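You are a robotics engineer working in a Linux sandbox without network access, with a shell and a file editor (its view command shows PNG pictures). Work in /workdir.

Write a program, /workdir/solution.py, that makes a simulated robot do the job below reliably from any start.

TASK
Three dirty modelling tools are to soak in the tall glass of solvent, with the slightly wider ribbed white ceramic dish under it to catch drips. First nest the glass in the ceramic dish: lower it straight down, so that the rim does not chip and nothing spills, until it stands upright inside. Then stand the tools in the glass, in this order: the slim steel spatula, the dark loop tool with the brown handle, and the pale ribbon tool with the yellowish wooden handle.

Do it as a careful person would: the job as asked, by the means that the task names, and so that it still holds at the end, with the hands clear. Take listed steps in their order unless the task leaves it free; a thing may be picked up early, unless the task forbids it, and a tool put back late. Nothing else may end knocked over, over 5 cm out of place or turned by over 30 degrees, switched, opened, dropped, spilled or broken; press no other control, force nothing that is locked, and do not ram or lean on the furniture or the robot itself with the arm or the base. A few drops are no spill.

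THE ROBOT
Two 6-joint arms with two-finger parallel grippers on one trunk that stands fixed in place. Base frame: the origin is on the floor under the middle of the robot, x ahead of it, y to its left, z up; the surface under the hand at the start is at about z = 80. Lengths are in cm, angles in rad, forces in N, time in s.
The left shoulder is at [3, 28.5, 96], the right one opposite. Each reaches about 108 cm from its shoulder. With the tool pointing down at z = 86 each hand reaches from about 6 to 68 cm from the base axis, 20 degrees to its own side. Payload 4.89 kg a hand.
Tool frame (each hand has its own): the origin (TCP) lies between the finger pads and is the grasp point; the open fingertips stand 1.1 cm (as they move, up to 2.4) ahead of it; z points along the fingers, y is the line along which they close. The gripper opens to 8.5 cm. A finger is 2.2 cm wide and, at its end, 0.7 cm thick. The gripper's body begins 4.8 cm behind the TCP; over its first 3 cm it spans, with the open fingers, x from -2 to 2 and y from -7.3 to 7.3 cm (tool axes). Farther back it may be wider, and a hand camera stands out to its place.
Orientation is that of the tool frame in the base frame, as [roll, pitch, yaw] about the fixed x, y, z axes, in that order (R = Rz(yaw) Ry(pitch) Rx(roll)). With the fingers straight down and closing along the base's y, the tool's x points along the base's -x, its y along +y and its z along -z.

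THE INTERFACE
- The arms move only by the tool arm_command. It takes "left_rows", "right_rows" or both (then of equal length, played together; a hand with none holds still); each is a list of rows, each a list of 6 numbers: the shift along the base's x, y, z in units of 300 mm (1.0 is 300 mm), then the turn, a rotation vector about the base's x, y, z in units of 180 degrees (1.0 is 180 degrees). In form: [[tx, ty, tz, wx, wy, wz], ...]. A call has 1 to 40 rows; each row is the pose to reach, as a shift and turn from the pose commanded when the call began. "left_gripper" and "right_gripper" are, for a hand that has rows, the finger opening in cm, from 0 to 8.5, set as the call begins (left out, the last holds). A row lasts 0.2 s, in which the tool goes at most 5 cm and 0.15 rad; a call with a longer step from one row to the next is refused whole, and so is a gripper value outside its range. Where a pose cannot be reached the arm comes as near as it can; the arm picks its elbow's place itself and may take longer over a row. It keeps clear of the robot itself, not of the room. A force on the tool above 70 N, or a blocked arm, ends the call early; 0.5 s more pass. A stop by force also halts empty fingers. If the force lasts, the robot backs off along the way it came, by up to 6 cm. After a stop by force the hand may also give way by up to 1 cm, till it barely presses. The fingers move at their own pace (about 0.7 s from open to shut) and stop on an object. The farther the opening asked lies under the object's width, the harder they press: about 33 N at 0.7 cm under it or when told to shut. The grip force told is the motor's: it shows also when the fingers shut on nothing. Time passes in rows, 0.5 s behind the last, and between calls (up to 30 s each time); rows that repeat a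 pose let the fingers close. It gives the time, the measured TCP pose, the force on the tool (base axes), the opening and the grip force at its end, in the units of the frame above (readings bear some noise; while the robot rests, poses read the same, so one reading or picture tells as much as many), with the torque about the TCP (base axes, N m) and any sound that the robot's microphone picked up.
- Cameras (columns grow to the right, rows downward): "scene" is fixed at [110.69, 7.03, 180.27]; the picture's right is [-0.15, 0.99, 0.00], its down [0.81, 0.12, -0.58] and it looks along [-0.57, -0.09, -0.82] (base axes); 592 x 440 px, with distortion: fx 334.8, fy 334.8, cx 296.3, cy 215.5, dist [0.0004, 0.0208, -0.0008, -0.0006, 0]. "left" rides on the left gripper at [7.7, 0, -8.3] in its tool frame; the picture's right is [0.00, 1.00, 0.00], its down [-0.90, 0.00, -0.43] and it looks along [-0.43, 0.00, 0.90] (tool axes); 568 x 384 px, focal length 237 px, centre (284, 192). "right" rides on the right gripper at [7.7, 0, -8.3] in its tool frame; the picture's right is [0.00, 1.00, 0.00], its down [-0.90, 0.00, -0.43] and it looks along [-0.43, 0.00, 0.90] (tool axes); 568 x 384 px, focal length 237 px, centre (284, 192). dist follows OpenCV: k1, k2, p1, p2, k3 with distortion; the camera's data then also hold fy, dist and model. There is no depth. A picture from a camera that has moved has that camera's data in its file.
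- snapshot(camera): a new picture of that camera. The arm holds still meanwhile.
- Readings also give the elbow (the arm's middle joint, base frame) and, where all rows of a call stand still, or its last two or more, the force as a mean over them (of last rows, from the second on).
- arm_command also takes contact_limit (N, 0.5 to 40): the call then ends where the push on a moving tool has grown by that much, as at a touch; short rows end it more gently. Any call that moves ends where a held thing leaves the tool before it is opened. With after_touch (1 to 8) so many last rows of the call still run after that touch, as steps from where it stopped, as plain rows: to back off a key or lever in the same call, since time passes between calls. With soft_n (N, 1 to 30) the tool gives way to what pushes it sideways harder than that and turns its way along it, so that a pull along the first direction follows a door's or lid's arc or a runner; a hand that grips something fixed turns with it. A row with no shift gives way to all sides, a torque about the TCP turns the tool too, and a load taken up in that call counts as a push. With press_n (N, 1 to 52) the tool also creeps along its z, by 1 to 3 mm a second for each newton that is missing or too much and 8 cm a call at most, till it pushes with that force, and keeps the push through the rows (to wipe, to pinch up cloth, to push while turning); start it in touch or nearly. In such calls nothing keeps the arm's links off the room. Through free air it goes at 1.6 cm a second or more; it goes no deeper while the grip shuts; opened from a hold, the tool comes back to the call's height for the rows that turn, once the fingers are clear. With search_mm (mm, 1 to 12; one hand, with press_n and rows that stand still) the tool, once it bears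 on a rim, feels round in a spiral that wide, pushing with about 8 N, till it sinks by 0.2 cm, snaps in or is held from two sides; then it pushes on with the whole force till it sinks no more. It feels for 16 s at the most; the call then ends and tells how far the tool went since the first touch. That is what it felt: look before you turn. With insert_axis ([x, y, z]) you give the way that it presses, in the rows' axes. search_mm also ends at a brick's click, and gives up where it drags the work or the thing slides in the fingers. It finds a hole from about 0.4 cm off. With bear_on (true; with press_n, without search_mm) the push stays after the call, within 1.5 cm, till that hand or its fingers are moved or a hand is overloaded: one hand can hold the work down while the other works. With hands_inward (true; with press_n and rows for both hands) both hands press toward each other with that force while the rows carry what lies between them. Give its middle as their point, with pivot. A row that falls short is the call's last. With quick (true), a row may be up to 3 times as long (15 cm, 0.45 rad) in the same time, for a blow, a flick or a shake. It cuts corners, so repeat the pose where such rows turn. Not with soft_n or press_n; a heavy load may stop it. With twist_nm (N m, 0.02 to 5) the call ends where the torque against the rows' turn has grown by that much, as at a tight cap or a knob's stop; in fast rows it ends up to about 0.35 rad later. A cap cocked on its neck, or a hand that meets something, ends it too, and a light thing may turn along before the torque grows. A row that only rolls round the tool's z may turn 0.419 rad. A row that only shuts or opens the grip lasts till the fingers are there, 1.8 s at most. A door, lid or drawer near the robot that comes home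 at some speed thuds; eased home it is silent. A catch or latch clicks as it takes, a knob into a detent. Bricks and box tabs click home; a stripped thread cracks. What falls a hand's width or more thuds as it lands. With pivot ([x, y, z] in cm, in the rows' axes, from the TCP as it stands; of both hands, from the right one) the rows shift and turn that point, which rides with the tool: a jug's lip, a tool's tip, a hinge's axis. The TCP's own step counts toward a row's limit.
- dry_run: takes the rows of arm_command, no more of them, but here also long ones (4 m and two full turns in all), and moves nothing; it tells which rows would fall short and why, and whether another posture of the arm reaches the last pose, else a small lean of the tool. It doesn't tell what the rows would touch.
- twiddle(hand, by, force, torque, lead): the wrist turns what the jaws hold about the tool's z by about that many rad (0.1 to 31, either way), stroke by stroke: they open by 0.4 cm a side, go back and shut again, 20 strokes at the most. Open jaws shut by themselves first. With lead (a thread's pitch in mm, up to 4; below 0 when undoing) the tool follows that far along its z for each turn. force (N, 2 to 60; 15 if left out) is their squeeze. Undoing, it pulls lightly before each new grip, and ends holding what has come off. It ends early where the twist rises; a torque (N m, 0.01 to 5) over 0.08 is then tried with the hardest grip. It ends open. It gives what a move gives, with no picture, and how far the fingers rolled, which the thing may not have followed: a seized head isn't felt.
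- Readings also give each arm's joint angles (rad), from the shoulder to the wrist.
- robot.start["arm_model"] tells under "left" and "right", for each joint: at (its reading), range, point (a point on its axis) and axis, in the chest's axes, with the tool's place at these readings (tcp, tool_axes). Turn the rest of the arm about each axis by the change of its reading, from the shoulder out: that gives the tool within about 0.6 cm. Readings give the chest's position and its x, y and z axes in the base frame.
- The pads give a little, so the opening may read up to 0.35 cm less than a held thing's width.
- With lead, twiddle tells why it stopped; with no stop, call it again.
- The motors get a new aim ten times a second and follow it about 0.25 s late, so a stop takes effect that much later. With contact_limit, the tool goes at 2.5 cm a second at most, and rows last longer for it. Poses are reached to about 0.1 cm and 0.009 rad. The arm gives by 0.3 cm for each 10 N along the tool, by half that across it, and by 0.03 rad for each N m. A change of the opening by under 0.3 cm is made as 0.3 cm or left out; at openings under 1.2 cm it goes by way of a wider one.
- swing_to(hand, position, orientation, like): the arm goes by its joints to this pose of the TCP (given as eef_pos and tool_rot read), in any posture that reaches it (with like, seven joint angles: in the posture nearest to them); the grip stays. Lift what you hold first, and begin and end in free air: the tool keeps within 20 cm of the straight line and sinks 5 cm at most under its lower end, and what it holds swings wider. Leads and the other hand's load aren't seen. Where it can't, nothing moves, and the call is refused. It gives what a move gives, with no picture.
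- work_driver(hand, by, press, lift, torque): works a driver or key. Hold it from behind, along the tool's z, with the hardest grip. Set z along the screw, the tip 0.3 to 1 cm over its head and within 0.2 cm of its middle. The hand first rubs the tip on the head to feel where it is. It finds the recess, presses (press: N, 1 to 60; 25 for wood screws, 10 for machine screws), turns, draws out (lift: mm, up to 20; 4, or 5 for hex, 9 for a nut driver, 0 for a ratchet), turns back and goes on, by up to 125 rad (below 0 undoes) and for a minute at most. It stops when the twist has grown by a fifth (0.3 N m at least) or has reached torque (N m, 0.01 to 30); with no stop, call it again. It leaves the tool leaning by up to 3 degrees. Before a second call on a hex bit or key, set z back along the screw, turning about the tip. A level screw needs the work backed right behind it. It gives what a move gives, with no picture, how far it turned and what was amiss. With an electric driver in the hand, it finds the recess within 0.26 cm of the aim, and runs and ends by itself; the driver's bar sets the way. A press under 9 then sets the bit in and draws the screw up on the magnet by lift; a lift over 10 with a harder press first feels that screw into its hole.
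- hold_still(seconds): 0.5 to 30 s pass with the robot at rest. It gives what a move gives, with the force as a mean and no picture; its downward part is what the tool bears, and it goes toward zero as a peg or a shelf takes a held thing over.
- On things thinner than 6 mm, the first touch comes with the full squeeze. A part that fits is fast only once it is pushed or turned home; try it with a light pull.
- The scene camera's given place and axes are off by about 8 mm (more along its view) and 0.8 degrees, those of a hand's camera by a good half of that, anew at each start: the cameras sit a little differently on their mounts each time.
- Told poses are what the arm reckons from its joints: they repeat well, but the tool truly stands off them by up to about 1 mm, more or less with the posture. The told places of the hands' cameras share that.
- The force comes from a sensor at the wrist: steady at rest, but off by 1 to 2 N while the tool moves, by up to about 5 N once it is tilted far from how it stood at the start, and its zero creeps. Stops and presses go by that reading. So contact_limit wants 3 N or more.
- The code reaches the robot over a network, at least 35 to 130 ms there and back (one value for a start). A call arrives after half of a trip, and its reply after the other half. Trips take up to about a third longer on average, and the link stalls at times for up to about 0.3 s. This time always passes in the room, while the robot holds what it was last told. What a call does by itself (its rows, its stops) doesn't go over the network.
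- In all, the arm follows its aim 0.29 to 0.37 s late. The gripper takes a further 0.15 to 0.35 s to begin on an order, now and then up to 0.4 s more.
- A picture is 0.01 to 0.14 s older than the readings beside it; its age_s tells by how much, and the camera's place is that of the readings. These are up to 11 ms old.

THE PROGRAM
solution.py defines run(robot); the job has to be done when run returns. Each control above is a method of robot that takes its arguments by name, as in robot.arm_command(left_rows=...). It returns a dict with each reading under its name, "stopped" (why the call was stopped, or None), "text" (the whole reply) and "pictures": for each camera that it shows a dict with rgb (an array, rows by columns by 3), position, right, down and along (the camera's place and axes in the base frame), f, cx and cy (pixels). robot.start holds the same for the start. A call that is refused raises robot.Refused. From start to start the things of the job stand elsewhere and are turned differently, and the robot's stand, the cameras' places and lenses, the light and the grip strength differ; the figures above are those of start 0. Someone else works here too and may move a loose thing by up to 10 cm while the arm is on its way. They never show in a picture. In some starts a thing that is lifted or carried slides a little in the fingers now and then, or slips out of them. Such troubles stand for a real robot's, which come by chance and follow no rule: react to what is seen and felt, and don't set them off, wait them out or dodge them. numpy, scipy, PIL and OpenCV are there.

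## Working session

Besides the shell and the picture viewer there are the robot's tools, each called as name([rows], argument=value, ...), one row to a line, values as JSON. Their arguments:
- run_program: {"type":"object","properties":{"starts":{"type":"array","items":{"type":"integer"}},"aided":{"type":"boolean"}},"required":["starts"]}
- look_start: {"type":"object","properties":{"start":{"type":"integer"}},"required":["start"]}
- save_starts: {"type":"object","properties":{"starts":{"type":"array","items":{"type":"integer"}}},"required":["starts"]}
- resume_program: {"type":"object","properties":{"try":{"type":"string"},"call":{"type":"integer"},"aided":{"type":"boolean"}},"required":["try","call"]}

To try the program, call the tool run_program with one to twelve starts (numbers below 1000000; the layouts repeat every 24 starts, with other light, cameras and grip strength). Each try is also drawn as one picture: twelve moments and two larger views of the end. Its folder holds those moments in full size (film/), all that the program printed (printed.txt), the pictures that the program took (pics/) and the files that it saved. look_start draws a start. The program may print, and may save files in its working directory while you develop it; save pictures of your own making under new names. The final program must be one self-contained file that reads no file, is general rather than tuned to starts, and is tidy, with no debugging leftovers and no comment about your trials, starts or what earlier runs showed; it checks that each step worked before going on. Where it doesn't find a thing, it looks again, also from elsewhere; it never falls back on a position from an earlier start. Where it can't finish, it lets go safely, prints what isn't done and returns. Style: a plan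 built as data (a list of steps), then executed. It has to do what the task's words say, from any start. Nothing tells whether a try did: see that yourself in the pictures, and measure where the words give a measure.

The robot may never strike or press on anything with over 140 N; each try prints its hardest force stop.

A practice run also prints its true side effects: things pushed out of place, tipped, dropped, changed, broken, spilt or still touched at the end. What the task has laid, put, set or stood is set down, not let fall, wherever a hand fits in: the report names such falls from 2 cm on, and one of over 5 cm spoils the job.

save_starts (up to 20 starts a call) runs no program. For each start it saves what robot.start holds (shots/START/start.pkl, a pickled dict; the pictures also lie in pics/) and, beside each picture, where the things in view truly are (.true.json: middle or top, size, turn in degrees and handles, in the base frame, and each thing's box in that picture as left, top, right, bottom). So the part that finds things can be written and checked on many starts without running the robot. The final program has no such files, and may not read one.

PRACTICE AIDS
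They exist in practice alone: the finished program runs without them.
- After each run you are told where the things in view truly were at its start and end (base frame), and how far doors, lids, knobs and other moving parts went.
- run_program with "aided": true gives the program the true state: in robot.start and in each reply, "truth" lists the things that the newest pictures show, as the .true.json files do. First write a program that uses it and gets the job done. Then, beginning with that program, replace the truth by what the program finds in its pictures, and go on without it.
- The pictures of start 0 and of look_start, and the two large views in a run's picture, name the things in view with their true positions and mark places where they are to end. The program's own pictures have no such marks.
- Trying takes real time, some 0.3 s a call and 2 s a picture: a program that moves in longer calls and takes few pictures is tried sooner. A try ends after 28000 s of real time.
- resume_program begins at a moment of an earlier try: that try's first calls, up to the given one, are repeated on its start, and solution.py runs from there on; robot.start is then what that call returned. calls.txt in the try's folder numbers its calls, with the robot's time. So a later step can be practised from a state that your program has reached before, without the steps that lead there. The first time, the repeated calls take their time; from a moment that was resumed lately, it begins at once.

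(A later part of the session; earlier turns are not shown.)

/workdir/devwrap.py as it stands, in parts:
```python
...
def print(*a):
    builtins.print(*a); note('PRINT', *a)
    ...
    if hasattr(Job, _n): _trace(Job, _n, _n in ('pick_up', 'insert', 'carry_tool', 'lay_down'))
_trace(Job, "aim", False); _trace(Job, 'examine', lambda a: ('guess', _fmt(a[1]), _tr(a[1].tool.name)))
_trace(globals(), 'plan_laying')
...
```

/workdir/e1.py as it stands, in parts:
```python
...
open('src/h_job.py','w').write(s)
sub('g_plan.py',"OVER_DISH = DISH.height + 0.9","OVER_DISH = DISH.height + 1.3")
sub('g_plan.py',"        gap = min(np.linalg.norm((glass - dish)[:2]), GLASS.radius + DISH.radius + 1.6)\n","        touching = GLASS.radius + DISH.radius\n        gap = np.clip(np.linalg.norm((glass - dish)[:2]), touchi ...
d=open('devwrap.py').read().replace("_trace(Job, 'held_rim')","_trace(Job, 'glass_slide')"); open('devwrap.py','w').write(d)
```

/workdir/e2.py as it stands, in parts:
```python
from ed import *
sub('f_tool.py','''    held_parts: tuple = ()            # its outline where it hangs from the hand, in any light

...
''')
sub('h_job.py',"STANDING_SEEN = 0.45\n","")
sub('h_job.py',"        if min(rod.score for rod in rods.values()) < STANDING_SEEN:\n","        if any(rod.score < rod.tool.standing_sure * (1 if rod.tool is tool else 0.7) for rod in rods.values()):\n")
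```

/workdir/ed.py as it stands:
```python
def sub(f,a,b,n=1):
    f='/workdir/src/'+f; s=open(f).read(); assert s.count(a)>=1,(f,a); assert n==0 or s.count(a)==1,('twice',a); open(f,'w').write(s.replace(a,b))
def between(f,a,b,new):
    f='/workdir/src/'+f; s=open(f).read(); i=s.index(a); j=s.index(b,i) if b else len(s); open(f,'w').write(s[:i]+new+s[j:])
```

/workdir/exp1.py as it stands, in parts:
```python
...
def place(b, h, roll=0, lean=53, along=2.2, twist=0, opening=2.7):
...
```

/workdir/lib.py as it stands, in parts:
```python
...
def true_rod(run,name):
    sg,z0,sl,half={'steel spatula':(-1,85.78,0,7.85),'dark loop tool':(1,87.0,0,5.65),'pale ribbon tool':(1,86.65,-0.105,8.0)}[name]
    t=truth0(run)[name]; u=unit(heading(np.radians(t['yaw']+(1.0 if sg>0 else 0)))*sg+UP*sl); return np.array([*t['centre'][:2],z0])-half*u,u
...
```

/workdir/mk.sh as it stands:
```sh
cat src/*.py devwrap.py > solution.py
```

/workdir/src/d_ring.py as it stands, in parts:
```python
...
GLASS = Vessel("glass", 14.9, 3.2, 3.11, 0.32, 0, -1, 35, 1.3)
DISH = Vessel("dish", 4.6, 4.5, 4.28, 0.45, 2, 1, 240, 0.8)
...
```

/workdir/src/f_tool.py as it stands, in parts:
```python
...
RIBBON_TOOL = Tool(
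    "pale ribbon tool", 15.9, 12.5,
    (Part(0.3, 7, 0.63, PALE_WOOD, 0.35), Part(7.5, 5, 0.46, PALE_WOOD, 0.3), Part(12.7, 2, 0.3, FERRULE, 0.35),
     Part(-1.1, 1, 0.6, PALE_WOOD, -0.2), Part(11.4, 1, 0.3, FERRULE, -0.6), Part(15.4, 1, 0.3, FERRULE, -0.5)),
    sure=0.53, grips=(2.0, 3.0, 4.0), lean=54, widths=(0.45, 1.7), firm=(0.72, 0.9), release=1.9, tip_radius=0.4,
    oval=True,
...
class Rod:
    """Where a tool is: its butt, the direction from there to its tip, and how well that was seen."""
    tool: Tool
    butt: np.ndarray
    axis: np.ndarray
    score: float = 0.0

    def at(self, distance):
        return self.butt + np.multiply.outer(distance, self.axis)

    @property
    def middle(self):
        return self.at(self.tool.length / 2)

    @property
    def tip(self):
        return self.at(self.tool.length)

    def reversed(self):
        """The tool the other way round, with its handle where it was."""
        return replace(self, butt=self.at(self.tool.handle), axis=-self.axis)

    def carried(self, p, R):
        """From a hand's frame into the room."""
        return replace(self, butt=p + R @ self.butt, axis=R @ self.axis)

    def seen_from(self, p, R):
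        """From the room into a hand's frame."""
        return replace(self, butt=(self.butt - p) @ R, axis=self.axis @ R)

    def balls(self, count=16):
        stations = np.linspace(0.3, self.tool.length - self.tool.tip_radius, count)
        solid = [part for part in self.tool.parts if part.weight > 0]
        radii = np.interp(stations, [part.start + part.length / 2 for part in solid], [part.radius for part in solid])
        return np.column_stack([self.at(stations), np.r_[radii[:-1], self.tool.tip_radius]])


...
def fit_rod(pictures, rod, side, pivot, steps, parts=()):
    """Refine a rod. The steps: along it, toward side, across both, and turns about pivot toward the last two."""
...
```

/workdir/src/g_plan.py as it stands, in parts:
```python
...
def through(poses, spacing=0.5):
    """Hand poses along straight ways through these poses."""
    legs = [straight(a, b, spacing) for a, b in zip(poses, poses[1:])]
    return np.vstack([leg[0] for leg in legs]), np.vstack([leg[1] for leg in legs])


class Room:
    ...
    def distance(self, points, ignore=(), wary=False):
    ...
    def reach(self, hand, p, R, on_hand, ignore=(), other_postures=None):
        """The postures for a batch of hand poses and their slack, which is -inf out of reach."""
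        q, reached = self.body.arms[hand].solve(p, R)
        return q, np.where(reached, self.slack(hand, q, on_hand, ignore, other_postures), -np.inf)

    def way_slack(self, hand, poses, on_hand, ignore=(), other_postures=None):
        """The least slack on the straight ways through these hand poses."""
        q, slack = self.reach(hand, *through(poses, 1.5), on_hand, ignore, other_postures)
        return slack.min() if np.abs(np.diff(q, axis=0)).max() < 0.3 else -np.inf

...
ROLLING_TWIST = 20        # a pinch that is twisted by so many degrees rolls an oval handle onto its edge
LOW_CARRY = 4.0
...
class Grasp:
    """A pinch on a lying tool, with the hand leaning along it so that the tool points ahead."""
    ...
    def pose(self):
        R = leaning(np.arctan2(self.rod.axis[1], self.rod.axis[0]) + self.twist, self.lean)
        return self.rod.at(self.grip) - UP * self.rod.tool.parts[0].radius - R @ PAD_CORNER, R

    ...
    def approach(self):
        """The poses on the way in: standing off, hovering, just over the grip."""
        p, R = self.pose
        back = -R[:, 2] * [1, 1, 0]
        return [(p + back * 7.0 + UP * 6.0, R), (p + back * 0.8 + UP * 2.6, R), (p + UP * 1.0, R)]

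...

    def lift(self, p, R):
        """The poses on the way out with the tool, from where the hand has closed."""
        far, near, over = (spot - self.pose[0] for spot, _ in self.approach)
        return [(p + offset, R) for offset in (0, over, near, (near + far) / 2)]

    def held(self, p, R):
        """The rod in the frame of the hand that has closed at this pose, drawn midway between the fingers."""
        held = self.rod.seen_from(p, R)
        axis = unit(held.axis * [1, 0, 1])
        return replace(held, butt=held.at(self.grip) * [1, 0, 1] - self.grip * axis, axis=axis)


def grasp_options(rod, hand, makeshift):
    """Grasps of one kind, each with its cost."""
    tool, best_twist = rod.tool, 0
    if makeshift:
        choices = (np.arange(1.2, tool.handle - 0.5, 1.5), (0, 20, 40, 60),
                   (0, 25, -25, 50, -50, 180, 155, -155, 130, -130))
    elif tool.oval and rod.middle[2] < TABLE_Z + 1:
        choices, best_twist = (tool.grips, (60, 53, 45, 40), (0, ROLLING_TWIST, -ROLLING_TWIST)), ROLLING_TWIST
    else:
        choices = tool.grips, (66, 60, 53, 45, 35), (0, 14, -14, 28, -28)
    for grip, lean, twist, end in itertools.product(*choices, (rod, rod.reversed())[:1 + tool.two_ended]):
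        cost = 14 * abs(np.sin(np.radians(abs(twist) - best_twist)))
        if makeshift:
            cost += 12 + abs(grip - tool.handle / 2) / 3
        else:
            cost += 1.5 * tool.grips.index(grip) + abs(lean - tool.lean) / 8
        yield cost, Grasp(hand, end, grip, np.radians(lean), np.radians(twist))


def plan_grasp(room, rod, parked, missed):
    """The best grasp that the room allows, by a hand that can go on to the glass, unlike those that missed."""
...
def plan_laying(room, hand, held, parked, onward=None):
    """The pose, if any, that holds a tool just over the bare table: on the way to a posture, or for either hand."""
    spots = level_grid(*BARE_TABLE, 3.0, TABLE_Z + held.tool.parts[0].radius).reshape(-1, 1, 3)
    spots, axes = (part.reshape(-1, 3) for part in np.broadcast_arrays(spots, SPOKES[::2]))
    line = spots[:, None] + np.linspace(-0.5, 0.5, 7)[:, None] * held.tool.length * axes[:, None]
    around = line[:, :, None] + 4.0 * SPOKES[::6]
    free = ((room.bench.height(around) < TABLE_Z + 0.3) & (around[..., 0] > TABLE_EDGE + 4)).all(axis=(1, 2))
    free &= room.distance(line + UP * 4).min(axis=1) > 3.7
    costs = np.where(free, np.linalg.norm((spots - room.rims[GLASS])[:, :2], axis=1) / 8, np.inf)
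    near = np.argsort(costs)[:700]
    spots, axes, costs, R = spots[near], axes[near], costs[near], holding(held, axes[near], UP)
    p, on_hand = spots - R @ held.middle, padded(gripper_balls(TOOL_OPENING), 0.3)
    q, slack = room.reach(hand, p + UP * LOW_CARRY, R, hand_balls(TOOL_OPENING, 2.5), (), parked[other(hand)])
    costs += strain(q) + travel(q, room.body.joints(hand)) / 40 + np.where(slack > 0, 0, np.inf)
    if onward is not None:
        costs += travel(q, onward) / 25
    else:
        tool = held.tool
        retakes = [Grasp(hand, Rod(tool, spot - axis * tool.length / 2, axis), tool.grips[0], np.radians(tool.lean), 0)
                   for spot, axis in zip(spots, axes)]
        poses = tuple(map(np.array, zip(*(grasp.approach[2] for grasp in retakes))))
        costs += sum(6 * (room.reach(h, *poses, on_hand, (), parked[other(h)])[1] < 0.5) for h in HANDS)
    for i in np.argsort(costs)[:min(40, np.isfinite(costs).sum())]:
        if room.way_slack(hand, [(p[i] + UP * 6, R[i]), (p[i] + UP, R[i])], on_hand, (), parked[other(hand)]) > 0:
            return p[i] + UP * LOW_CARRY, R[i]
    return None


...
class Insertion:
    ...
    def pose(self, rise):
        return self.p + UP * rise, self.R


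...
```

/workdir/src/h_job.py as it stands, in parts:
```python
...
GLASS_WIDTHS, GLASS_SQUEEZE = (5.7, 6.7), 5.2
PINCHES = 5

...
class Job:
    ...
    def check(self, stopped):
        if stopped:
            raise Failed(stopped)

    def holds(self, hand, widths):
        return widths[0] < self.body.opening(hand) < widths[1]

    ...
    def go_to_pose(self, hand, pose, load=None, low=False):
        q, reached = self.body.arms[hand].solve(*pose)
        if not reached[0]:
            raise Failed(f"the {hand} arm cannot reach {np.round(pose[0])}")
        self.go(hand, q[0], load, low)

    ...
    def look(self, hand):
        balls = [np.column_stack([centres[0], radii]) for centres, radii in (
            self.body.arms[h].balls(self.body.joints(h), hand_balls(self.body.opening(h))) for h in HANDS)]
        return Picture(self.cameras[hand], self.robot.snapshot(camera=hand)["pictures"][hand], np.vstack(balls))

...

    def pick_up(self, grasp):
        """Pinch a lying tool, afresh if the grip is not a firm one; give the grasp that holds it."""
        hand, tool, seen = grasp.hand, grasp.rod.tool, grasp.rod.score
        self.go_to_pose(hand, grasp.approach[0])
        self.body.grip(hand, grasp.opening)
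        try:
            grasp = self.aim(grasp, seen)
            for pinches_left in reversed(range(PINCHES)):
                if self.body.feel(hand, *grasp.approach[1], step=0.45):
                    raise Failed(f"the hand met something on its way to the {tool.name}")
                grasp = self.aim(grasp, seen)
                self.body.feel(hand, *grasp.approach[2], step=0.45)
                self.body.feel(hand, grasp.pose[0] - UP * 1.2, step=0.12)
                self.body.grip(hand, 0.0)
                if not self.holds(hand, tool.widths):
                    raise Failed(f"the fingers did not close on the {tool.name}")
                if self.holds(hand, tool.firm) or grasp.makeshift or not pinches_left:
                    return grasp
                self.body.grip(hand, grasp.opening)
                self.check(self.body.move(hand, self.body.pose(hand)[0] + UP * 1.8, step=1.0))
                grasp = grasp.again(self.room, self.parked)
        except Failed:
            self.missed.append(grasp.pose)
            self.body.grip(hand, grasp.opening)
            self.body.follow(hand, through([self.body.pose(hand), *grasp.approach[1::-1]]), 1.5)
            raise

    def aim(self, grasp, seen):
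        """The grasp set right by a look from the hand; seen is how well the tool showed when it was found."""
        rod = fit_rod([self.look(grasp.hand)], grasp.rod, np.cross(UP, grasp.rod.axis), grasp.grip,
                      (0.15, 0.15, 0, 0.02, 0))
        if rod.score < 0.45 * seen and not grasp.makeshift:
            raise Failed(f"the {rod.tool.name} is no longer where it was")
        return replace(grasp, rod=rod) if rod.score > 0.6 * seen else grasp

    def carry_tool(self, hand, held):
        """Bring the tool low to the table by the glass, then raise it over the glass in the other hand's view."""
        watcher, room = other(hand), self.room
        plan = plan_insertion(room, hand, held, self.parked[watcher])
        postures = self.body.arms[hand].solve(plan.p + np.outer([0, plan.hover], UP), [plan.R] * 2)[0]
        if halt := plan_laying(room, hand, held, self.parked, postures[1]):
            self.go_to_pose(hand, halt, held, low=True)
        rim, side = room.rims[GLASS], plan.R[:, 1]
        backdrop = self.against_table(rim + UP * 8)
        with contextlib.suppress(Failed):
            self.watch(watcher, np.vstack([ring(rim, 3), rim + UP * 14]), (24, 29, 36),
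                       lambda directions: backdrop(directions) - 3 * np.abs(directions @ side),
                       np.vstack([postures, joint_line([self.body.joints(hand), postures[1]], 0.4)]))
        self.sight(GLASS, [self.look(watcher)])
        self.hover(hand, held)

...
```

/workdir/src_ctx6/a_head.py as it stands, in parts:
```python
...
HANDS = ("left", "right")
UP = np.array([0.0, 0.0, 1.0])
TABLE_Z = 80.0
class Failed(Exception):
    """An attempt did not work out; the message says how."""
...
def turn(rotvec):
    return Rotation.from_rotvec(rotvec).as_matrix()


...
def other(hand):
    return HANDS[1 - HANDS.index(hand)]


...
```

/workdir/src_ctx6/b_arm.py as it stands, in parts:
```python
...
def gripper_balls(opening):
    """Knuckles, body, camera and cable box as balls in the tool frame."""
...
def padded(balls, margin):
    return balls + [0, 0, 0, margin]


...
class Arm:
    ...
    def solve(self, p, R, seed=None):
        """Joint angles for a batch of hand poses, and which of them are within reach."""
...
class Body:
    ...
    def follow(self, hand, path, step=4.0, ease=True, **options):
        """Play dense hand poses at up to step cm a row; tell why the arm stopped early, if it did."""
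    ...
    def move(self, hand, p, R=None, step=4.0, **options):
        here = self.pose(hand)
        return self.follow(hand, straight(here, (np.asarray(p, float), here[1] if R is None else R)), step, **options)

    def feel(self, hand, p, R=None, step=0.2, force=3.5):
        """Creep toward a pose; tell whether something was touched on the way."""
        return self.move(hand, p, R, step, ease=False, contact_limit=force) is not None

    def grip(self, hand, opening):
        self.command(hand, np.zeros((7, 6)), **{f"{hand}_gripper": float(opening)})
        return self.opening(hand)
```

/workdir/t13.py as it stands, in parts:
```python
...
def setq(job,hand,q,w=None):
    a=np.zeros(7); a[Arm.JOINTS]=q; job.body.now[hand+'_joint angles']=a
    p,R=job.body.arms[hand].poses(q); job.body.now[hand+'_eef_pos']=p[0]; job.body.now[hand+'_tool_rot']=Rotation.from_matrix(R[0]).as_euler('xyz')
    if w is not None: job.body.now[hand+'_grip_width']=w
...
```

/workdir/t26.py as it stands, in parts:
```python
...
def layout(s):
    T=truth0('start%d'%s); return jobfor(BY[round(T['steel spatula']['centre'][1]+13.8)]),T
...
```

```bash
cd /workdir; python - <<'E'
from ed import *
sub('f_tool.py','''    def reversed(self):''','''    @property
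    def on_table(self):
        return self.middle[2] < TABLE_Z + 1.2

    def swung(self, pivot, angle):
        """The tool turned about the upright through a place on it."""
        axis = turn(UP * angle) @ self.axis
        return replace(self, butt=self.at(pivot) - pivot * axis, axis=axis)

    def reversed(self):''')
between('g_plan.py','''    @property
    def aligned(self):''','    def lift(self, p, R):','''    @property
    def aligned(self):
        """The tool once the closing fingers have swung it into line with them."""
        return self.rod.swung(self.grip, self.twist)

    def hemmed_in(self, room):
        """Whether that swing would bring the tool up against something."""
        line = self.aligned.balls()[:, :3]
        return self.twist != 0 and room.distance(np.maximum(line + UP * 0.2, UP * (TABLE_Z + 0.6) - [999, 999, 0])).min() < 0.2

    def fits(self, room, parked):
        on_hand = padded(gripper_balls(self.opening), 0.3)
        return room.way_slack(self.hand, self.approach, on_hand, (), parked[other(self.hand)]) > 0

    def again(self, room, parked):
        """A further pinch on the same spot that may give a firmer grip, if there is room for one."""
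        if self.makeshift or not self.rod.on_table:
            return None
        twist = np.copysign(np.radians(ROLLING_TWIST), self.twist) * self.rod.tool.oval
        options = [replace(self, rod=self.aligned, twist=way * twist) for way in (-1, 1)]
        return next((grasp for grasp in options if grasp.fits(room, parked) and not grasp.hemmed_in(room)), None)

''')
sub('g_plan.py','''        line = self.aligned.balls()[:, :3]
        return self.twist != 0 and room.distance(np.maximum(line + UP * 0.2, UP * (TABLE_Z + 0.6) - [999, 999, 0])).min() < 0.2
''','''        line = self.aligned.balls()[:, :3]
        line[:, 2] = np.maximum(line[:, 2], TABLE_Z + 0.4) + 0.2
        return self.twist != 0 and room.distance(line).min() < 0.2
''')
sub('g_plan.py','tool.oval and rod.middle[2] < TABLE_Z + 1:','tool.oval and rod.on_table:')
sub('g_plan.py','''        tool = held.tool
        retakes = [Grasp(hand, Rod(tool, spot - axis * tool.length / 2, axis), tool.grips[0], np.radians(tool.lean), 0)
                   for spot, axis in zip(spots, axes)]
        poses = tuple(map(np.array, zip(*(grasp.approach[2] for grasp in retakes))))
        costs += sum(6 * (room.reach(h, *poses, on_hand, (), parked[other(h)])[1] < 0.5) for h in HANDS)
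''','''        tool = held.tool
        rods = [Rod(tool, spot - axis * tool.length / 2, axis) for spot, axis in zip(spots, axes)]
        for twist in np.radians([-ROLLING_TWIST, ROLLING_TWIST]):
            retakes = [Grasp(hand, rod, tool.grips[0], np.radians(tool.lean), twist) for rod in rods]
            poses = tuple(map(np.array, zip(*(grasp.approach[2] for grasp in retakes))))
            costs += sum(3 * (room.reach(h, *poses, on_hand, (), parked[other(h)])[1] < 0.5) for h in HANDS)
            costs += [5 * grasp.hemmed_in(room) for grasp in retakes]
''')
between('h_job.py','    def pick_up(self, grasp):','    def carry_tool','''    def pick_up(self, grasp):
        """Pinch a lying tool, afresh if that may make the grip firmer; give the grasp that holds it."""
        hand, tool, seen = grasp.hand, grasp.rod.tool, grasp.rod.score
        self.go_to_pose(hand, grasp.approach[0])
        self.body.grip(hand, grasp.opening)
        try:
            grasp, swings = self.aim(grasp, seen), (0,)
            for pinches_left in reversed(range(PINCHES)):
                if self.body.feel(hand, *grasp.approach[1], step=0.45):
                    raise Failed(f"the hand met something on its way to the {tool.name}")
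                grasp = self.aim(grasp, seen, swings)
                self.body.feel(hand, *grasp.approach[2], step=0.45)
                self.body.feel(hand, grasp.pose[0] - UP * 1.2, step=0.12)
                self.body.grip(hand, 0.0)
                if not self.holds(hand, tool.widths):
                    raise Failed(f"the fingers did not close on the {tool.name}")
                again = grasp.again(self.room, self.parked)
                if self.holds(hand, tool.firm) or not (again and pinches_left):
                    return grasp
                self.body.grip(hand, again.opening)
                self.check(self.body.move(hand, self.body.pose(hand)[0] + UP * 1.8, step=1.0))
                grasp, swings = again, np.linspace(0.3, -1, 5) * grasp.twist
        except Failed:
            self.missed.append(grasp.pose)
            self.body.grip(hand, grasp.opening)
            self.body.follow(hand, through([self.body.pose(hand), *grasp.approach[1::-1]]), 1.5)
            raise

    def aim(self, grasp, seen, swings=(0,)):
        """The grasp set right by a look from the hand; seen is how well the tool showed when it was found."""
        pictures, side = [self.look(grasp.hand)], np.cross(UP, grasp.rod.axis)
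        rod = max((fit_rod(pictures, grasp.rod.swung(grasp.grip, swing), side, grasp.grip, (0.15, 0.15, 0, 0.02, 0))
                   for swing in swings), key=lambda rod: rod.score)
        if rod.score < 0.45 * seen and not grasp.makeshift:
            raise Failed(f"the {rod.tool.name} is no longer where it was")
        return replace(grasp, rod=rod) if rod.score > 0.6 * seen else grasp

''')
sub('h_job.py','PINCHES = 5','PINCHES = 6')
E
cat t29.py | head -50
```

```text
from t26 import *
for s in (range(int(sys.argv[1]),24,2) if len(sys.argv)==2 else map(int,sys.argv[1:])):
    job,T=layout(s); room=job.room; d=T['spirit dish']['centre']; run='start%d'%s
    room.rims[GLASS]=np.array([*d[:2],95.7]); room.rims[DISH]=np.array([*d[:2],84.6]); print(s,d[:2],end=' ')
    def go(hand,goal,load=None,low=False):
        oh=hand_balls(job.body.opening(hand),2.0)
        if load is not None: oh=np.vstack([oh,padded(load.balls(),2.2)])
        try: room.route(hand,goal,oh,load.middle if low else None)
        except Failed: print('NOWAY',hand,end=' '); raise
        setq(job,hand,goal); print('.',end='')
    job.go=go; job.look=lambda h:None; job.sight=lambda *a:True
    for name,tool in TOOLS.items():
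        for h in HANDS: setq(job,h,job.parked[h],8.5)
        rod=Rod(tool,*true_rod(run,name))
        try:
            g=plan_grasp(room,rod,job.parked,[]); h=g.hand; arm=job.body.arms[h]; print('|',h[0],g.grip,int(np.degrees(g.lean)+.5),end=' ')
            held=g.held(*g.pose); setq(job,h,arm.solve(*g.lift(*g.pose)[-1])[0][0],0.6)
            job.carry_tool(h,held)
            if travel(job.body.joints(other(h)),job.parked[other(h)])<1: print('NOWATCH',end=' ')
            plan=plan_insertion(room,h,held); print('%.1f'%plan.least,end=' ')
            r=held.carried(*plan.pose(0)); room.standing[tool]=replace(r,butt=r.butt-room.rims[GLASS])
            setq(job,h,job.body.joints(h),1.3); job.go(h,job.parked[h]); job.go(other(h),job.parked[other(h)])
        except Failed as e: print('FAILED',e,end=' ')
    print(flush=True)
```

```bash
cd /workdir; sed -i 's/{.merit., .examine., .standing_in., .in_fingers.}/{"merit", "examine", "standing_in", "in_fingers", "aim"}/; s/_trace(Job, "aim", False)/_trace(Job, "aim")/' devwrap.py; sh mk.sh; python -c "import solution"; cat > t45.py <<'E'
from t26 import *
import time
for s in map(int,sys.argv[1:]):
    job,T=layout(s); room=job.room; d=T['spirit dish']['centre']; run='start%d'%s
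    room.rims[GLASS]=np.array([*d[:2],95.7]); room.rims[DISH]=np.array([*d[:2],84.6]); print(s,d[:2],end=' ')
    for h in HANDS: setq(job,h,job.parked[h],8.5)
    rod=Rod(RIBBON_TOOL,*true_rod(run,'pale ribbon tool'))
    g=plan_grasp(room,rod,job.parked,[]); h=g.hand; arm=job.body.arms[h]
    held=g.held(*g.pose); setq(job,h,arm.solve(*g.lift(*g.pose)[-1])[0][0],0.6)
    t=time.time(); place=plan_laying(room,h,held,job.parked); t=time.time()-t
    r=held.carried(place[0]-UP*LOW_CARRY,place[1]); setq(job,h,job.parked[h],8.5)
    g=plan_grasp(room,r,job.parked,[]); print('%.1fs'%t,r.butt,r.tip,g.hand,g.grip,np.degrees(g.lean).round(),np.degrees(g.twist).round(),end=' ')
    for i in range(3):
        g=g and g.again(room,job.parked); print(g and np.degrees(g.twist).round(),end=' ')
    print(flush=True)
E
(timeout 500 python t45.py 0 2 4 6 8 10 12 14 16 18 20 22 > o0.txt 2>&1 &) ; timeout 500 python t45.py 1 3 5 7 9 11 13 15 17 19 21 23; sleep 5; cat o0.txt
```

```text
1 [27.1, 18.5] 0.9s [38.98 18.88 80.63] [31.02  5.12 80.63] left 2.0 53.0 20.0 -20.0 20.0 -20.0 
3 [26.4, 11.7] 0.9s [38.98 15.88 80.63] [31.02  2.12 80.63] left 2.0 53.0 20.0 -20.0 20.0 -20.0 
5 [31.8, 2.5] 0.9s [43.06  7.68 80.63] [38.94 -7.68 80.63] left 2.0 53.0 20.0 -20.0 20.0 -20.0 
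7 [33.5, -3.6] 0.9s [43.06 -7.68 80.63] [38.94  7.68 80.63] right 2.0 53.0 20.0 -20.0 20.0 -20.0 
9 [34.6, -1.8] 0.9s [44.   -7.95 80.63] [44.    7.95 80.63] right 2.0 53.0 20.0 -20.0 20.0 -20.0 
11 [44.3, -10.1] 1.0s [41.98  3.88 80.63] [34.02 -9.88 80.63] left 2.0 53.0 20.0 -20.0 20.0 -20.0 
13 [35.4, 10.3] 1.0s [40.62 -8.62 80.63] [29.38  2.62 80.63] right 2.0 53.0 -20.0 20.0 -20.0 20.0 
15 [39.7, 19.6] 0.9s [34.06  7.32 80.63] [29.94 22.68 80.63] right 2.0 53.0 20.0 -20.0 20.0 -20.0 
17 [24.0, 24.8] 0.9s [40.62 21.38 80.63] [29.38 32.62 80.63] left 2.0 53.0 20.0 -20.0 20.0 -20.0 
19 [22.9, -17.1] 0.9s [ 34.06 -13.32  80.63] [ 29.94 -28.68  80.63] left 2.0 53.0 -20.0 20.0 -20.0 20.0 
21 [30.2, 3.1] 0.9s [40.06 -1.68 80.63] [35.94 13.68 80.63] right 2.0 53.0 -20.0 20.0 -20.0 20.0 
23 [30.5, 29.6] 0.9s [38.97  5.12 80.63] [31.02 18.88 80.63] right 2.0 53.0 20.0 -20.0 20.0 -20.0 
0 [38.0, 6.3] 0.9s [30.05 -3.   80.63] [45.95 -3.   80.63] right 2.0 53.0 20.0 -20.0 20.0 -20.0 
2 [28.2, -19.2] 1.0s [ 40.62 -18.38  80.63] [ 29.38 -29.62  80.63] right 2.0 53.0 20.0 -20.0 20.0 -20.0 
4 [23.2, 5.1] 0.9s [38.98  9.88 80.63] [31.02 -3.88 80.63] left 2.0 53.0 20.0 -20.0 20.0 -20.0 
6 [26.6, 7.0] 0.9s [40.62  8.62 80.63] [29.38 -2.62 80.63] left 2.0 53.0 20.0 -20.0 20.0 -20.0 
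8 [26.0, 5.2] 0.9s [38.98  9.88 80.63] [31.02 -3.88 80.63] left 2.0 53.0 20.0 -20.0 20.0 -20.0 
10 [28.7, 16.6] 0.9s [40.62 11.62 80.63] [29.38  0.38 80.63] left 2.0 53.0 20.0 -20.0 20.0 -20.0 
12 [30.5, 24.2] 0.9s [40.62 27.38 80.63] [29.38 38.62 80.63] left 2.0 53.0 20.0 -20.0 20.0 -20.0 
14 [27.2, 22.7] 0.9s [38.97 20.12 80.63] [31.02 33.88 80.63] left 2.0 53.0 20.0 -20.0 20.0 -20.0 
16 [35.4, 3.2] 0.9s [30.05 -6.   80.63] [45.95 -6.   80.63] right 2.0 53.0 20.0 -20.0 20.0 -20.0 
18 [44.6, 0.1] 0.9s [41.98 12.88 80.63] [34.02 -0.88 80.63] left 2.0 53.0 20.0 -20.0 20.0 -20.0 
20 [39.5, 10.4] 0.9s [34.06 -1.68 80.63] [29.94 13.68 80.63] right 2.0 53.0 20.0 -20.0 20.0 -20.0 
22 [26.8, 0.1] 0.9s [40.62 -0.38 80.63] [ 29.38 -11.62  80.63] left 2.0 53.0 20.0 -20.0 20.0 -20.0 
```

run_program(starts=[38,40,42,44,45,46,26,28], aided=true)

```text
start 38: the program ran to its end; ended at 793 s after 265 calls; force stops 0; side effects: none; picture: runs/031_start38/film.png
truly, at the start (base frame, cm): tall glass middle [31.7, -3.1, 87.5], turned 8.0 degrees; spirit dish middle [27.2, 22.7, 82.3], turned -173.0 degrees; steel spatula middle [59.5, -8.8, 85.8], turned -95.0 degrees; dark loop tool middle [92.4, 14.7, 86.8], turned -69.0 degrees; pale ribbon tool middle [93.6, 6.0, 86.4], turned -43.0 degrees; clay nugget middle [66.2, -15.5, 86.0]; purple clay shaper middle [64.0, -8.6, 85.8], turned -107.0 degrees; clay twist middle [73.5, -7.8, 87.2]; long-nosed pliers middle [64.3, 20.8, 87.1], turned -121.0 degrees; clay dog model middle [79.6, 0.7, 97.8], turned -67.0 degrees; pliers arm middle [67.6, 21.7, 87.1], turned to 0.0 degrees (shut 0.0, open 32.0); size list middle [84.7, -17.0, 87.3], its own corners [[68.1, -11.1, 87.4], [74.8, -31.6, 87.3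], [101.3, -22.9, 87.1], [94.6, -2.4, 87.3]], 100% lying open; muscle chart middle [84.9, -17.0, 87.4], its own corners [[68.2, -11.1, 87.4], [75.0, -31.6, 87.4], [101.5, -22.9, 87.2], [94.7, -2.3, 87.4]], 100% lying open
truly, at the end (base frame, cm): tall glass middle [27.2, 22.9, 88.3], turned 8.0 degrees; spirit dish middle [27.2, 22.7, 82.3], turned -173.0 degrees; steel spatula middle [25.4, 22.5, 90.1], turned 15.0 degrees; pale ribbon tool middle [28.1, 23.3, 89.9], turned 162.0 degrees; clay pellet middle [49.9, 52.7, 81.2]; calipers leg middle [50.0, -52.0, 80.4], turned to 0.0 degrees (shut -10.0, open 70.0); clay pellet middle [50.7, 59.4, 81.1]; clay coil middle [54.2, 50.8, 81.0]; clay pellet middle [49.6, 63.2, 81.0]; calipers middle [54.0, -54.2, 80.4], turned -84.0 degrees; aluminium tray middle [54.5, 55.5, 80.6], turned -86.0 degrees; clay coil middle [54.8, 60.7, 80.9]; clay pellet middle [58.7, 48.2, 81.2]; thick clay roll middle [58.6, 57.0, 81.4]
truly, parts that move: pliers arm turns from 0 (shut) to 32 (open) degrees: 0 at the start, 0 to 0 on the way, 0 at the end; calipers leg turns from -10 (shut) to 70 (open) degrees: 0 at the start, 0 to 0 on the way, 0 at the end; bench cleaner bottle trigger turns from 0 (shut) to 20 (open) degrees: -0 at the start, -0 to -0 on the way, -0 at the end; plywood turntable turns from 0 (shut) to 360 (open) degrees: 0 at the start, -1 to 0 on the way, -1 at the end; middle bench drawer slides from 0 (shut) to 360 (open) mm: 0 at the start, 0 to 0 on the way, 0 at the end
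Trying to stand the pale ribbon tool in the glass: the pale ribbon tool has to be laid out for a better grip.
Done: the glass stands in the dish with the tools in it.

start 40: the program ran to its end; ended at 874 s after 284 calls; force stops 0; side effects: none; picture: runs/031_start40/film.png
truly, at the start (base frame, cm): tall glass middle [40.4, -26.5, 87.5], turned -152.0 degrees; spirit dish middle [35.4, 3.2, 82.3], turned -39.0 degrees; steel spatula middle [59.5, -8.8, 85.8], turned -95.0 degrees; dark loop tool middle [92.4, 14.7, 86.8], turned -69.0 degrees; pale ribbon tool middle [93.6, 6.0, 86.4], turned -43.0 degrees; clay nugget middle [66.2, -15.5, 86.0]; calipers leg middle [50.0, -52.0, 80.4], turned to 0.0 degrees (shut -10.0, open 70.0); purple clay shaper middle [64.0, -8.6, 85.8], turned -107.0 degrees; calipers middle [54.0, -54.2, 80.4], turned -84.0 degrees
truly, at the end (base frame, cm): tall glass middle [35.3, 3.0, 88.3], turned -152.0 degrees; spirit dish middle [35.4, 3.2, 82.3], turned -39.0 degrees; steel spatula middle [34.7, 4.8, 90.1], turned 101.0 degrees; pale ribbon tool middle [34.5, 3.5, 89.9], turned -13.0 degrees; clay pellet middle [49.9, 52.7, 81.2]; calipers leg middle [50.0, -52.0, 80.4], turned to 0.0 degrees (shut -10.0, open 70.0); clay pellet middle [50.7, 59.4, 81.1]; clay coil middle [54.2, 50.8, 81.0]; clay pellet middle [49.6, 63.2, 81.0]; calipers middle [54.0, -54.2, 80.4], turned -84.0 degrees; aluminium tray middle [54.5, 55.5, 80.6], turned -86.0 degrees; clay coil middle [54.8, 60.7, 80.9]; clay pellet middle [58.7, 48.2, 81.2]; thick clay roll middle [58.6, 57.0, 81.4]
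truly, parts that move: calipers leg turns from -10 (shut) to 70 (open) degrees: 0 at the start, 0 to 0 on the way, 0 at the end; bench cleaner bottle trigger turns from 0 (shut) to 20 (open) degrees: -0 at the start, -0 to -0 on the way, -0 at the end; pliers arm turns from 0 (shut) to 32 (open) degrees: 0 at the start, 0 to 0 on the way, 0 at the end; plywood turntable turns from 0 (shut) to 360 (open) degrees: 0 at the start, -0.1 to 0 on the way, -0.1 at the end
Trying to stand the pale ribbon tool in the glass: the pale ribbon tool has to be laid out for a better grip.
Done: the glass stands in the dish with the tools in it.

start 42: the program ran to its end; ended at 769 s after 267 calls; force stops 0; side effects: none; picture: runs/031_start42/film.png
truly, at the start (base frame, cm): tall glass middle [33.8, -11.7, 87.5], turned -104.0 degrees; spirit dish middle [44.6, 0.1, 82.3], turned -47.0 degrees; steel spatula middle [59.5, -13.8, 85.8], turned -95.0 degrees; dark loop tool middle [92.4, 9.7, 86.8], turned -69.0 degrees; pale ribbon tool middle [93.6, 1.0, 86.4], turned -43.0 degrees; long-nosed pliers middle [64.3, 15.8, 87.1], turned -121.0 degrees; pliers arm middle [67.5, 16.7, 87.1], turned to 0.0 degrees (shut 0.0, open 32.0); clay nugget middle [66.2, -20.5, 86.0]; purple clay shaper middle [64.0, -13.6, 85.8], turned -107.0 degrees; bamboo board middle [73.8, 10.2, 86.0], turned -69.0 degrees; clay twist middle [73.5, -12.8, 87.2]; clay dog model middle [79.6, -4.3, 97.8], turned -67.0 degrees; clay pellet middle [58.7, 43.2, 81.2]; clay coil middle [54.2, 45.8, 81.0]
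truly, at the end (base frame, cm): tall glass middle [44.6, 0.0, 88.3], turned -109.0 degrees; spirit dish middle [44.6, 0.1, 82.3], turned -47.0 degrees; steel spatula middle [45.9, 1.2, 90.1], turned 48.0 degrees; pale ribbon tool middle [44.5, -1.3, 90.0], turned 34.0 degrees; clay pellet middle [49.9, 47.7, 81.2]; clay pellet middle [50.7, 54.4, 81.1]; clay pellet middle [49.6, 58.2, 81.0]; calipers leg middle [50.0, -57.0, 80.4], turned to 0.0 degrees (shut -10.0, open 70.0); clay coil middle [54.2, 45.8, 81.0]; clay coil middle [54.8, 55.7, 80.9]; aluminium tray middle [54.5, 50.5, 80.6], turned -86.0 degrees; calipers middle [54.0, -59.2, 80.4], turned -84.0 degrees; thick clay roll middle [58.6, 52.0, 81.4]; clay pellet middle [58.7, 43.2, 81.2]
truly, parts that move: pliers arm turns from 0 (shut) to 32 (open) degrees: 0 at the start, 0 to 0 on the way, 0 at the end; bench cleaner bottle trigger turns from 0 (shut) to 20 (open) degrees: -0 at the start, -0 to -0 on the way, -0 at the end; calipers leg turns from -10 (shut) to 70 (open) degrees: 0 at the start, 0 to 0 on the way, 0 at the end; plywood turntable turns from 0 (shut) to 360 (open) degrees: 0 at the start, 0 to 0 on the way, 0 at the end
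Trying to stand the pale ribbon tool in the glass: the pale ribbon tool has to be laid out for a better grip.
Done: the glass stands in the dish with the tools in it.

start 44: the program ran to its end; ended at 752 s after 255 calls; force stops 0; side effects: none; picture: runs/031_start44/film.png
truly, at the start (base frame, cm): tall glass middle [38.6, -15.2, 87.5], turned 128.0 degrees; spirit dish middle [39.5, 10.4, 82.3], turned -109.0 degrees; steel spatula middle [59.5, -8.8, 85.8], turned -95.0 degrees; dark loop tool middle [92.4, 14.7, 86.8], turned -69.0 degrees; pale ribbon tool middle [93.6, 6.0, 86.4], turned -43.0 degrees; clay nugget middle [66.2, -15.5, 86.0]; purple clay shaper middle [64.0, -8.6, 85.8], turned -107.0 degrees; long-nosed pliers middle [64.3, 20.8, 87.1], turned -121.0 degrees; pliers arm middle [67.6, 21.7, 87.1], turned to 0.0 degrees (shut 0.0, open 32.0); clay twist middle [73.5, -7.8, 87.2]; clay dog model middle [79.6, 0.7, 97.8], turned -67.0 degrees; bamboo board middle [73.8, 15.2, 86.0], turned -69.0 degrees; size list middle [84.7, -17.0, 87.3], its own corners [[68.1, -11.1, 87.4], [74.8, -31.6, 87.3], [101.3, -22.9, 87.1], [94.6, -2.4, 87.3]], 100% lying open; muscle chart middle [84.9, -17.0, 87.4], its own corners [[68.2, -11.1, 87.4], [75.0, -31.6, 87.4], [101.5, -22.9, 87.2], [94.7, -2.3, 87.4]], 100% lying open
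truly, at the end (base frame, cm): tall glass middle [39.6, 10.3, 88.3], turned 128.0 degrees; spirit dish middle [39.5, 10.4, 82.3], turned -109.0 degrees; steel spatula middle [40.1, 11.4, 90.0], turned 76.0 degrees; dark loop tool middle [38.7, 10.9, 87.4], turned -116.0 degrees; pale ribbon tool middle [39.4, 10.4, 89.7], turned -95.0 degrees; clay pellet middle [49.9, 52.7, 81.2]; calipers leg middle [50.0, -52.0, 80.4], turned to 0.0 degrees (shut -10.0, open 70.0); clay pellet middle [50.7, 59.4, 81.1]; clay coil middle [54.2, 50.8, 81.0]; clay pellet middle [49.6, 63.2, 81.0]; calipers middle [54.0, -54.2, 80.4], turned -84.0 degrees; aluminium tray middle [54.5, 55.5, 80.6], turned -86.0 degrees; clay coil middle [54.8, 60.7, 80.9]; clay pellet middle [58.7, 48.2, 81.2]; thick clay roll middle [58.6, 57.0, 81.4]
truly, parts that move: pliers arm turns from 0 (shut) to 32 (open) degrees: 0 at the start, 0 to 0 on the way, 0 at the end; calipers leg turns from -10 (shut) to 70 (open) degrees: 0 at the start, 0 to 0 on the way, 0 at the end; bench cleaner bottle trigger turns from 0 (shut) to 20 (open) degrees: -0 at the start, -0 to -0 on the way, -0 at the end; plywood turntable turns from 0 (shut) to 360 (open) degrees: 0 at the start, 0 to 0 on the way, 0 at the end
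Trying to stand the pale ribbon tool in the glass: the pale ribbon tool has to be laid out for a better grip.
Done: the glass stands in the dish with the tools in it.

start 45: the program ran to its end; ended at 811 s after 266 calls; force stops 0; side effects: none; picture: runs/031_start45/film.png
truly, at the start (base frame, cm): tall glass middle [41.1, -32.9, 87.5], turned 66.0 degrees; spirit dish middle [30.2, 3.1, 82.3], turned -49.0 degrees; steel spatula middle [59.5, -8.8, 85.8], turned -95.0 degrees; dark loop tool middle [92.4, 14.8, 86.8], turned -69.0 degrees; pale ribbon tool middle [93.6, 6.0, 86.4], turned -43.0 degrees; clay nugget middle [66.2, -15.5, 86.0]; purple clay shaper middle [64.0, -8.6, 85.8], turned -107.0 degrees; lid middle [92.0, -53.0, 103.5], turned -75.0 degrees; clay twist middle [73.5, -7.8, 87.2]; size list middle [84.7, -17.0, 87.3], its own corners [[68.1, -11.1, 87.4], [74.8, -31.6, 87.3], [101.3, -22.9, 87.1], [94.6, -2.4, 87.3]], 100% lying open; muscle chart middle [84.9, -16.9, 87.4], its own corners [[68.2, -11.0, 87.4], [75.0, -31.6, 87.4], [101.5, -22.8, 87.2], [94.7, -2.3, 87.4]], 100% lying open; calipers middle [54.1, -54.2, 80.4], turned -84.0 degrees; calipers leg middle [50.0, -52.0, 80.4], turned to 0.0 degrees (shut -10.0, open 70.0); brown wooden board middle [86.5, -14.4, 86.4], turned -67.0 degrees; clay dog model middle [79.6, 0.7, 97.8], turned -67.0 degrees
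truly, at the end (base frame, cm): tall glass middle [30.1, 3.1, 88.3], turned 70.0 degrees; spirit dish middle [30.2, 3.1, 82.3], turned -49.0 degrees; steel spatula middle [30.1, 4.9, 90.1], turned 90.0 degrees; dark loop tool middle [30.0, 1.4, 87.7], turned 77.0 degrees; pale ribbon tool middle [30.1, 2.4, 89.9], turned 48.0 degrees; clay pellet middle [49.9, 52.7, 81.2]; calipers leg middle [50.0, -52.0, 80.4], turned to 0.0 degrees (shut -10.0, open 70.0); clay pellet middle [50.7, 59.4, 81.1]; clay coil middle [54.2, 50.8, 81.0]; clay pellet middle [49.6, 63.2, 81.0]; calipers middle [54.1, -54.2, 80.4], turned -84.0 degrees; aluminium tray middle [54.5, 55.5, 80.6], turned -86.0 degrees; clay coil middle [54.7, 60.7, 80.9]; clay pellet middle [58.7, 48.3, 81.2]; thick clay roll middle [58.6, 57.0, 81.4]
truly, parts that move: calipers leg turns from -10 (shut) to 70 (open) degrees: 0 at the start, 0 to 0 on the way, 0 at the end; bench cleaner bottle trigger turns from 0 (shut) to 20 (open) degrees: -0 at the start, -0 to -0 on the way, -0 at the end; pliers arm turns from 0 (shut) to 32 (open) degrees: 0 at the start, 0 to 0 on the way, 0 at the end; plywood turntable turns from 0 (shut) to 360 (open) degrees: 0 at the start, -0.3 to 0 on the way, -0.2 at the end; middle bench drawer slides from 0 (shut) to 360 (open) mm: 0 at the start, 0 to 0 on the way, 0 at the end
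Trying to stand the dark loop tool in the glass: stopped in row 7 (left hand): the held thing left the tool; the commanded pose is now the measured one.
Done: the glass stands in the dish with the tools in it.

start 46: the program ran to its end; ended at 951 s after 322 calls; force stops 0; side effects: none; picture: runs/031_start46/film.png
truly, at the start (base frame, cm): tall glass middle [36.8, -40.1, 87.5], turned 42.0 degrees; spirit dish middle [26.8, 0.1, 82.3], turned -3.0 degrees; steel spatula middle [59.5, -13.8, 85.8], turned -95.0 degrees; dark loop tool middle [92.4, 9.8, 86.8], turned -69.0 degrees; pale ribbon tool middle [93.6, 1.0, 86.4], turned -43.0 degrees
truly, at the end (base frame, cm): tall glass middle [26.7, -0.2, 88.3], turned 47.0 degrees; spirit dish middle [26.8, 0.1, 82.3], turned -3.0 degrees; steel spatula middle [25.7, 1.3, 90.1], turned 123.0 degrees; pale ribbon tool middle [26.4, -0.7, 89.8], turned -14.0 degrees; calipers leg middle [50.0, -57.0, 80.4], turned to 0.0 degrees (shut -10.0, open 70.0); clay coil middle [54.2, 45.8, 81.0]; aluminium tray middle [54.5, 50.5, 80.6], turned -86.0 degrees; calipers middle [54.1, -59.2, 80.4], turned -84.0 degrees; thick clay roll middle [58.6, 52.0, 81.4]; clay pellet middle [58.7, 43.3, 81.2]
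truly, parts that move: bench cleaner bottle trigger turns from 0 (shut) to 20 (open) degrees: -0 at the start, -0 to -0 on the way, -0 at the end; calipers leg turns from -10 (shut) to 70 (open) degrees: 0 at the start, 0 to 0 on the way, 0 at the end; pliers arm turns from 0 (shut) to 32 (open) degrees: 0 at the start, 0 to 0 on the way, 0 at the end; middle bench drawer slides from 0 (shut) to 360 (open) mm: 0 at the start, 0 to 0 on the way, 0 at the end; right bench drawer slides from 0 (shut) to 360 (open) mm: 0 at the start, 0 to 0 on the way, 0 at the end; plywood turntable turns from 0 (shut) to 360 (open) degrees: 0 at the start, -0.1 to 0 on the way, -0.1 at the end
Trying to stand the dark loop tool in the glass: stopped in row 7 (left hand): the held thing left the tool; the commanded pose is now the measured one.
Trying to stand the dark loop tool in the glass: stopped in row 29 (left hand): the held thing left the tool; the commanded pose is now the measured one.
Trying to stand the dark loop tool in the glass: the dark loop tool has to be laid out for a better grip.
Trying to stand the pale ribbon tool in the glass: the pale ribbon tool has to be laid out for a better grip.
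Done: the glass stands in the dish with the tools in it.

start 26: the program ran to its end; ended at 684 s after 232 calls; force stops 0; side effects: none; picture: runs/031_start26/film.png
truly, at the start (base frame, cm): tall glass middle [40.9, -9.6, 87.5], turned -31.0 degrees; spirit dish middle [28.2, -19.2, 82.3], turned 87.0 degrees; steel spatula middle [59.5, -13.8, 85.8], turned -95.0 degrees; dark loop tool middle [92.4, 9.7, 86.8], turned -69.0 degrees; pale ribbon tool middle [93.6, 1.0, 86.4], turned -43.0 degrees; clay nugget middle [66.2, -20.5, 86.0]; purple clay shaper middle [64.0, -13.6, 85.8], turned -107.0 degrees; clay twist middle [73.5, -12.8, 87.2]; clay dog model middle [79.6, -4.3, 97.8], turned -67.0 degrees
truly, at the end (base frame, cm): tall glass middle [28.2, -19.2, 88.3], turned -15.0 degrees; spirit dish middle [28.2, -19.2, 82.3], turned 87.0 degrees; steel spatula middle [26.8, -18.1, 90.1], turned 130.0 degrees; dark loop tool middle [29.6, -20.3, 87.7], turned 133.0 degrees; pale ribbon tool middle [29.0, -19.2, 89.9], turned -145.0 degrees; clay pellet middle [49.9, 47.7, 81.2]; clay pellet middle [50.7, 54.4, 81.1]; clay pellet middle [49.6, 58.2, 81.0]; calipers leg middle [50.0, -57.0, 80.4], turned to 0.0 degrees (shut -10.0, open 70.0); clay coil middle [54.2, 45.8, 81.0]; clay coil middle [54.8, 55.7, 80.9]; aluminium tray middle [54.5, 50.5, 80.6], turned -86.0 degrees; calipers middle [54.0, -59.2, 80.4], turned -84.0 degrees; thick clay roll middle [58.6, 52.0, 81.4]; clay pellet middle [58.7, 43.2, 81.2]
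truly, parts that move: bench cleaner bottle trigger turns from 0 (shut) to 20 (open) degrees: -0 at the start, -0 to -0 on the way, -0 at the end; calipers leg turns from -10 (shut) to 70 (open) degrees: 0 at the start, 0 to 0 on the way, 0 at the end; pliers arm turns from 0 (shut) to 32 (open) degrees: 0 at the start, 0 to 0 on the way, 0 at the end; plywood turntable turns from 0 (shut) to 360 (open) degrees: 0 at the start, -0.1 to 0.2 on the way, -0.1 at the end; middle bench drawer slides from 0 (shut) to 360 (open) mm: 0 at the start, 0 to 0 on the way, 0 at the end
Done: the glass stands in the dish with the tools in it.

start 28: the program ran to its end; ended at 923 s after 308 calls; force stops 0; side effects: spirit dish was pushed out of place; picture: runs/031_start28/film.png
truly, at the start (base frame, cm): tall glass middle [24.8, -22.3, 87.5], turned -38.0 degrees; spirit dish middle [23.2, 5.1, 82.3], turned -6.0 degrees; steel spatula middle [59.5, 1.2, 85.8], turned -95.0 degrees; dark loop tool middle [92.4, 24.8, 86.8], turned -69.0 degrees; pale ribbon tool middle [93.6, 16.0, 86.4], turned -43.0 degrees; clay nugget middle [66.2, -5.5, 86.0]; purple clay shaper middle [64.0, 1.4, 85.8], turned -107.0 degrees; long-nosed pliers middle [64.3, 30.8, 87.1], turned -121.0 degrees
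truly, at the end (base frame, cm): tall glass middle [23.1, 12.0, 88.3], turned -42.0 degrees; spirit dish middle [23.3, 11.9, 82.3], turned -2.0 degrees; steel spatula middle [21.9, 13.0, 90.0], turned 137.0 degrees; pale ribbon tool middle [22.6, 11.8, 89.8], turned 28.0 degrees; calipers leg middle [50.0, -42.0, 80.4], turned to 0.0 degrees (shut -10.0, open 70.0); clay pellet middle [49.9, 62.7, 81.2]; clay coil middle [54.2, 60.8, 81.0]; calipers middle [54.1, -44.2, 80.4], turned -84.0 degrees; clay pellet middle [58.7, 58.3, 81.2]
truly, parts that move: bench cleaner bottle trigger turns from 0 (shut) to 20 (open) degrees: -0 at the start, -0 to -0 on the way, -0 at the end; calipers leg turns from -10 (shut) to 70 (open) degrees: 0 at the start, 0 to 0 on the way, 0 at the end; pliers arm turns from 0 (shut) to 32 (open) degrees: 0 at the start, 0 to 0 on the way, 0 at the end; plywood turntable turns from 0 (shut) to 360 (open) degrees: 0 at the start, -0.2 to 0 on the way, -0.1 at the end; middle bench drawer slides from 0 (shut) to 360 (open) mm: 0 at the start, 0 to 0 on the way, 0 at the end; right bench drawer slides from 0 (shut) to 360 (open) mm: 0 at the start, 0 to 0 on the way, 0 at the end
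Trying to nest the glass in the dish: the dish has been moved.
Trying to stand the dark loop tool in the glass: stopped in row 6 (left hand): the held thing left the tool; the commanded pose is now the measured one.
Trying to stand the pale ribbon tool in the glass: the pale ribbon tool has to be laid out for a better grip.
Done: the glass stands in the dish with the tools in it.
```

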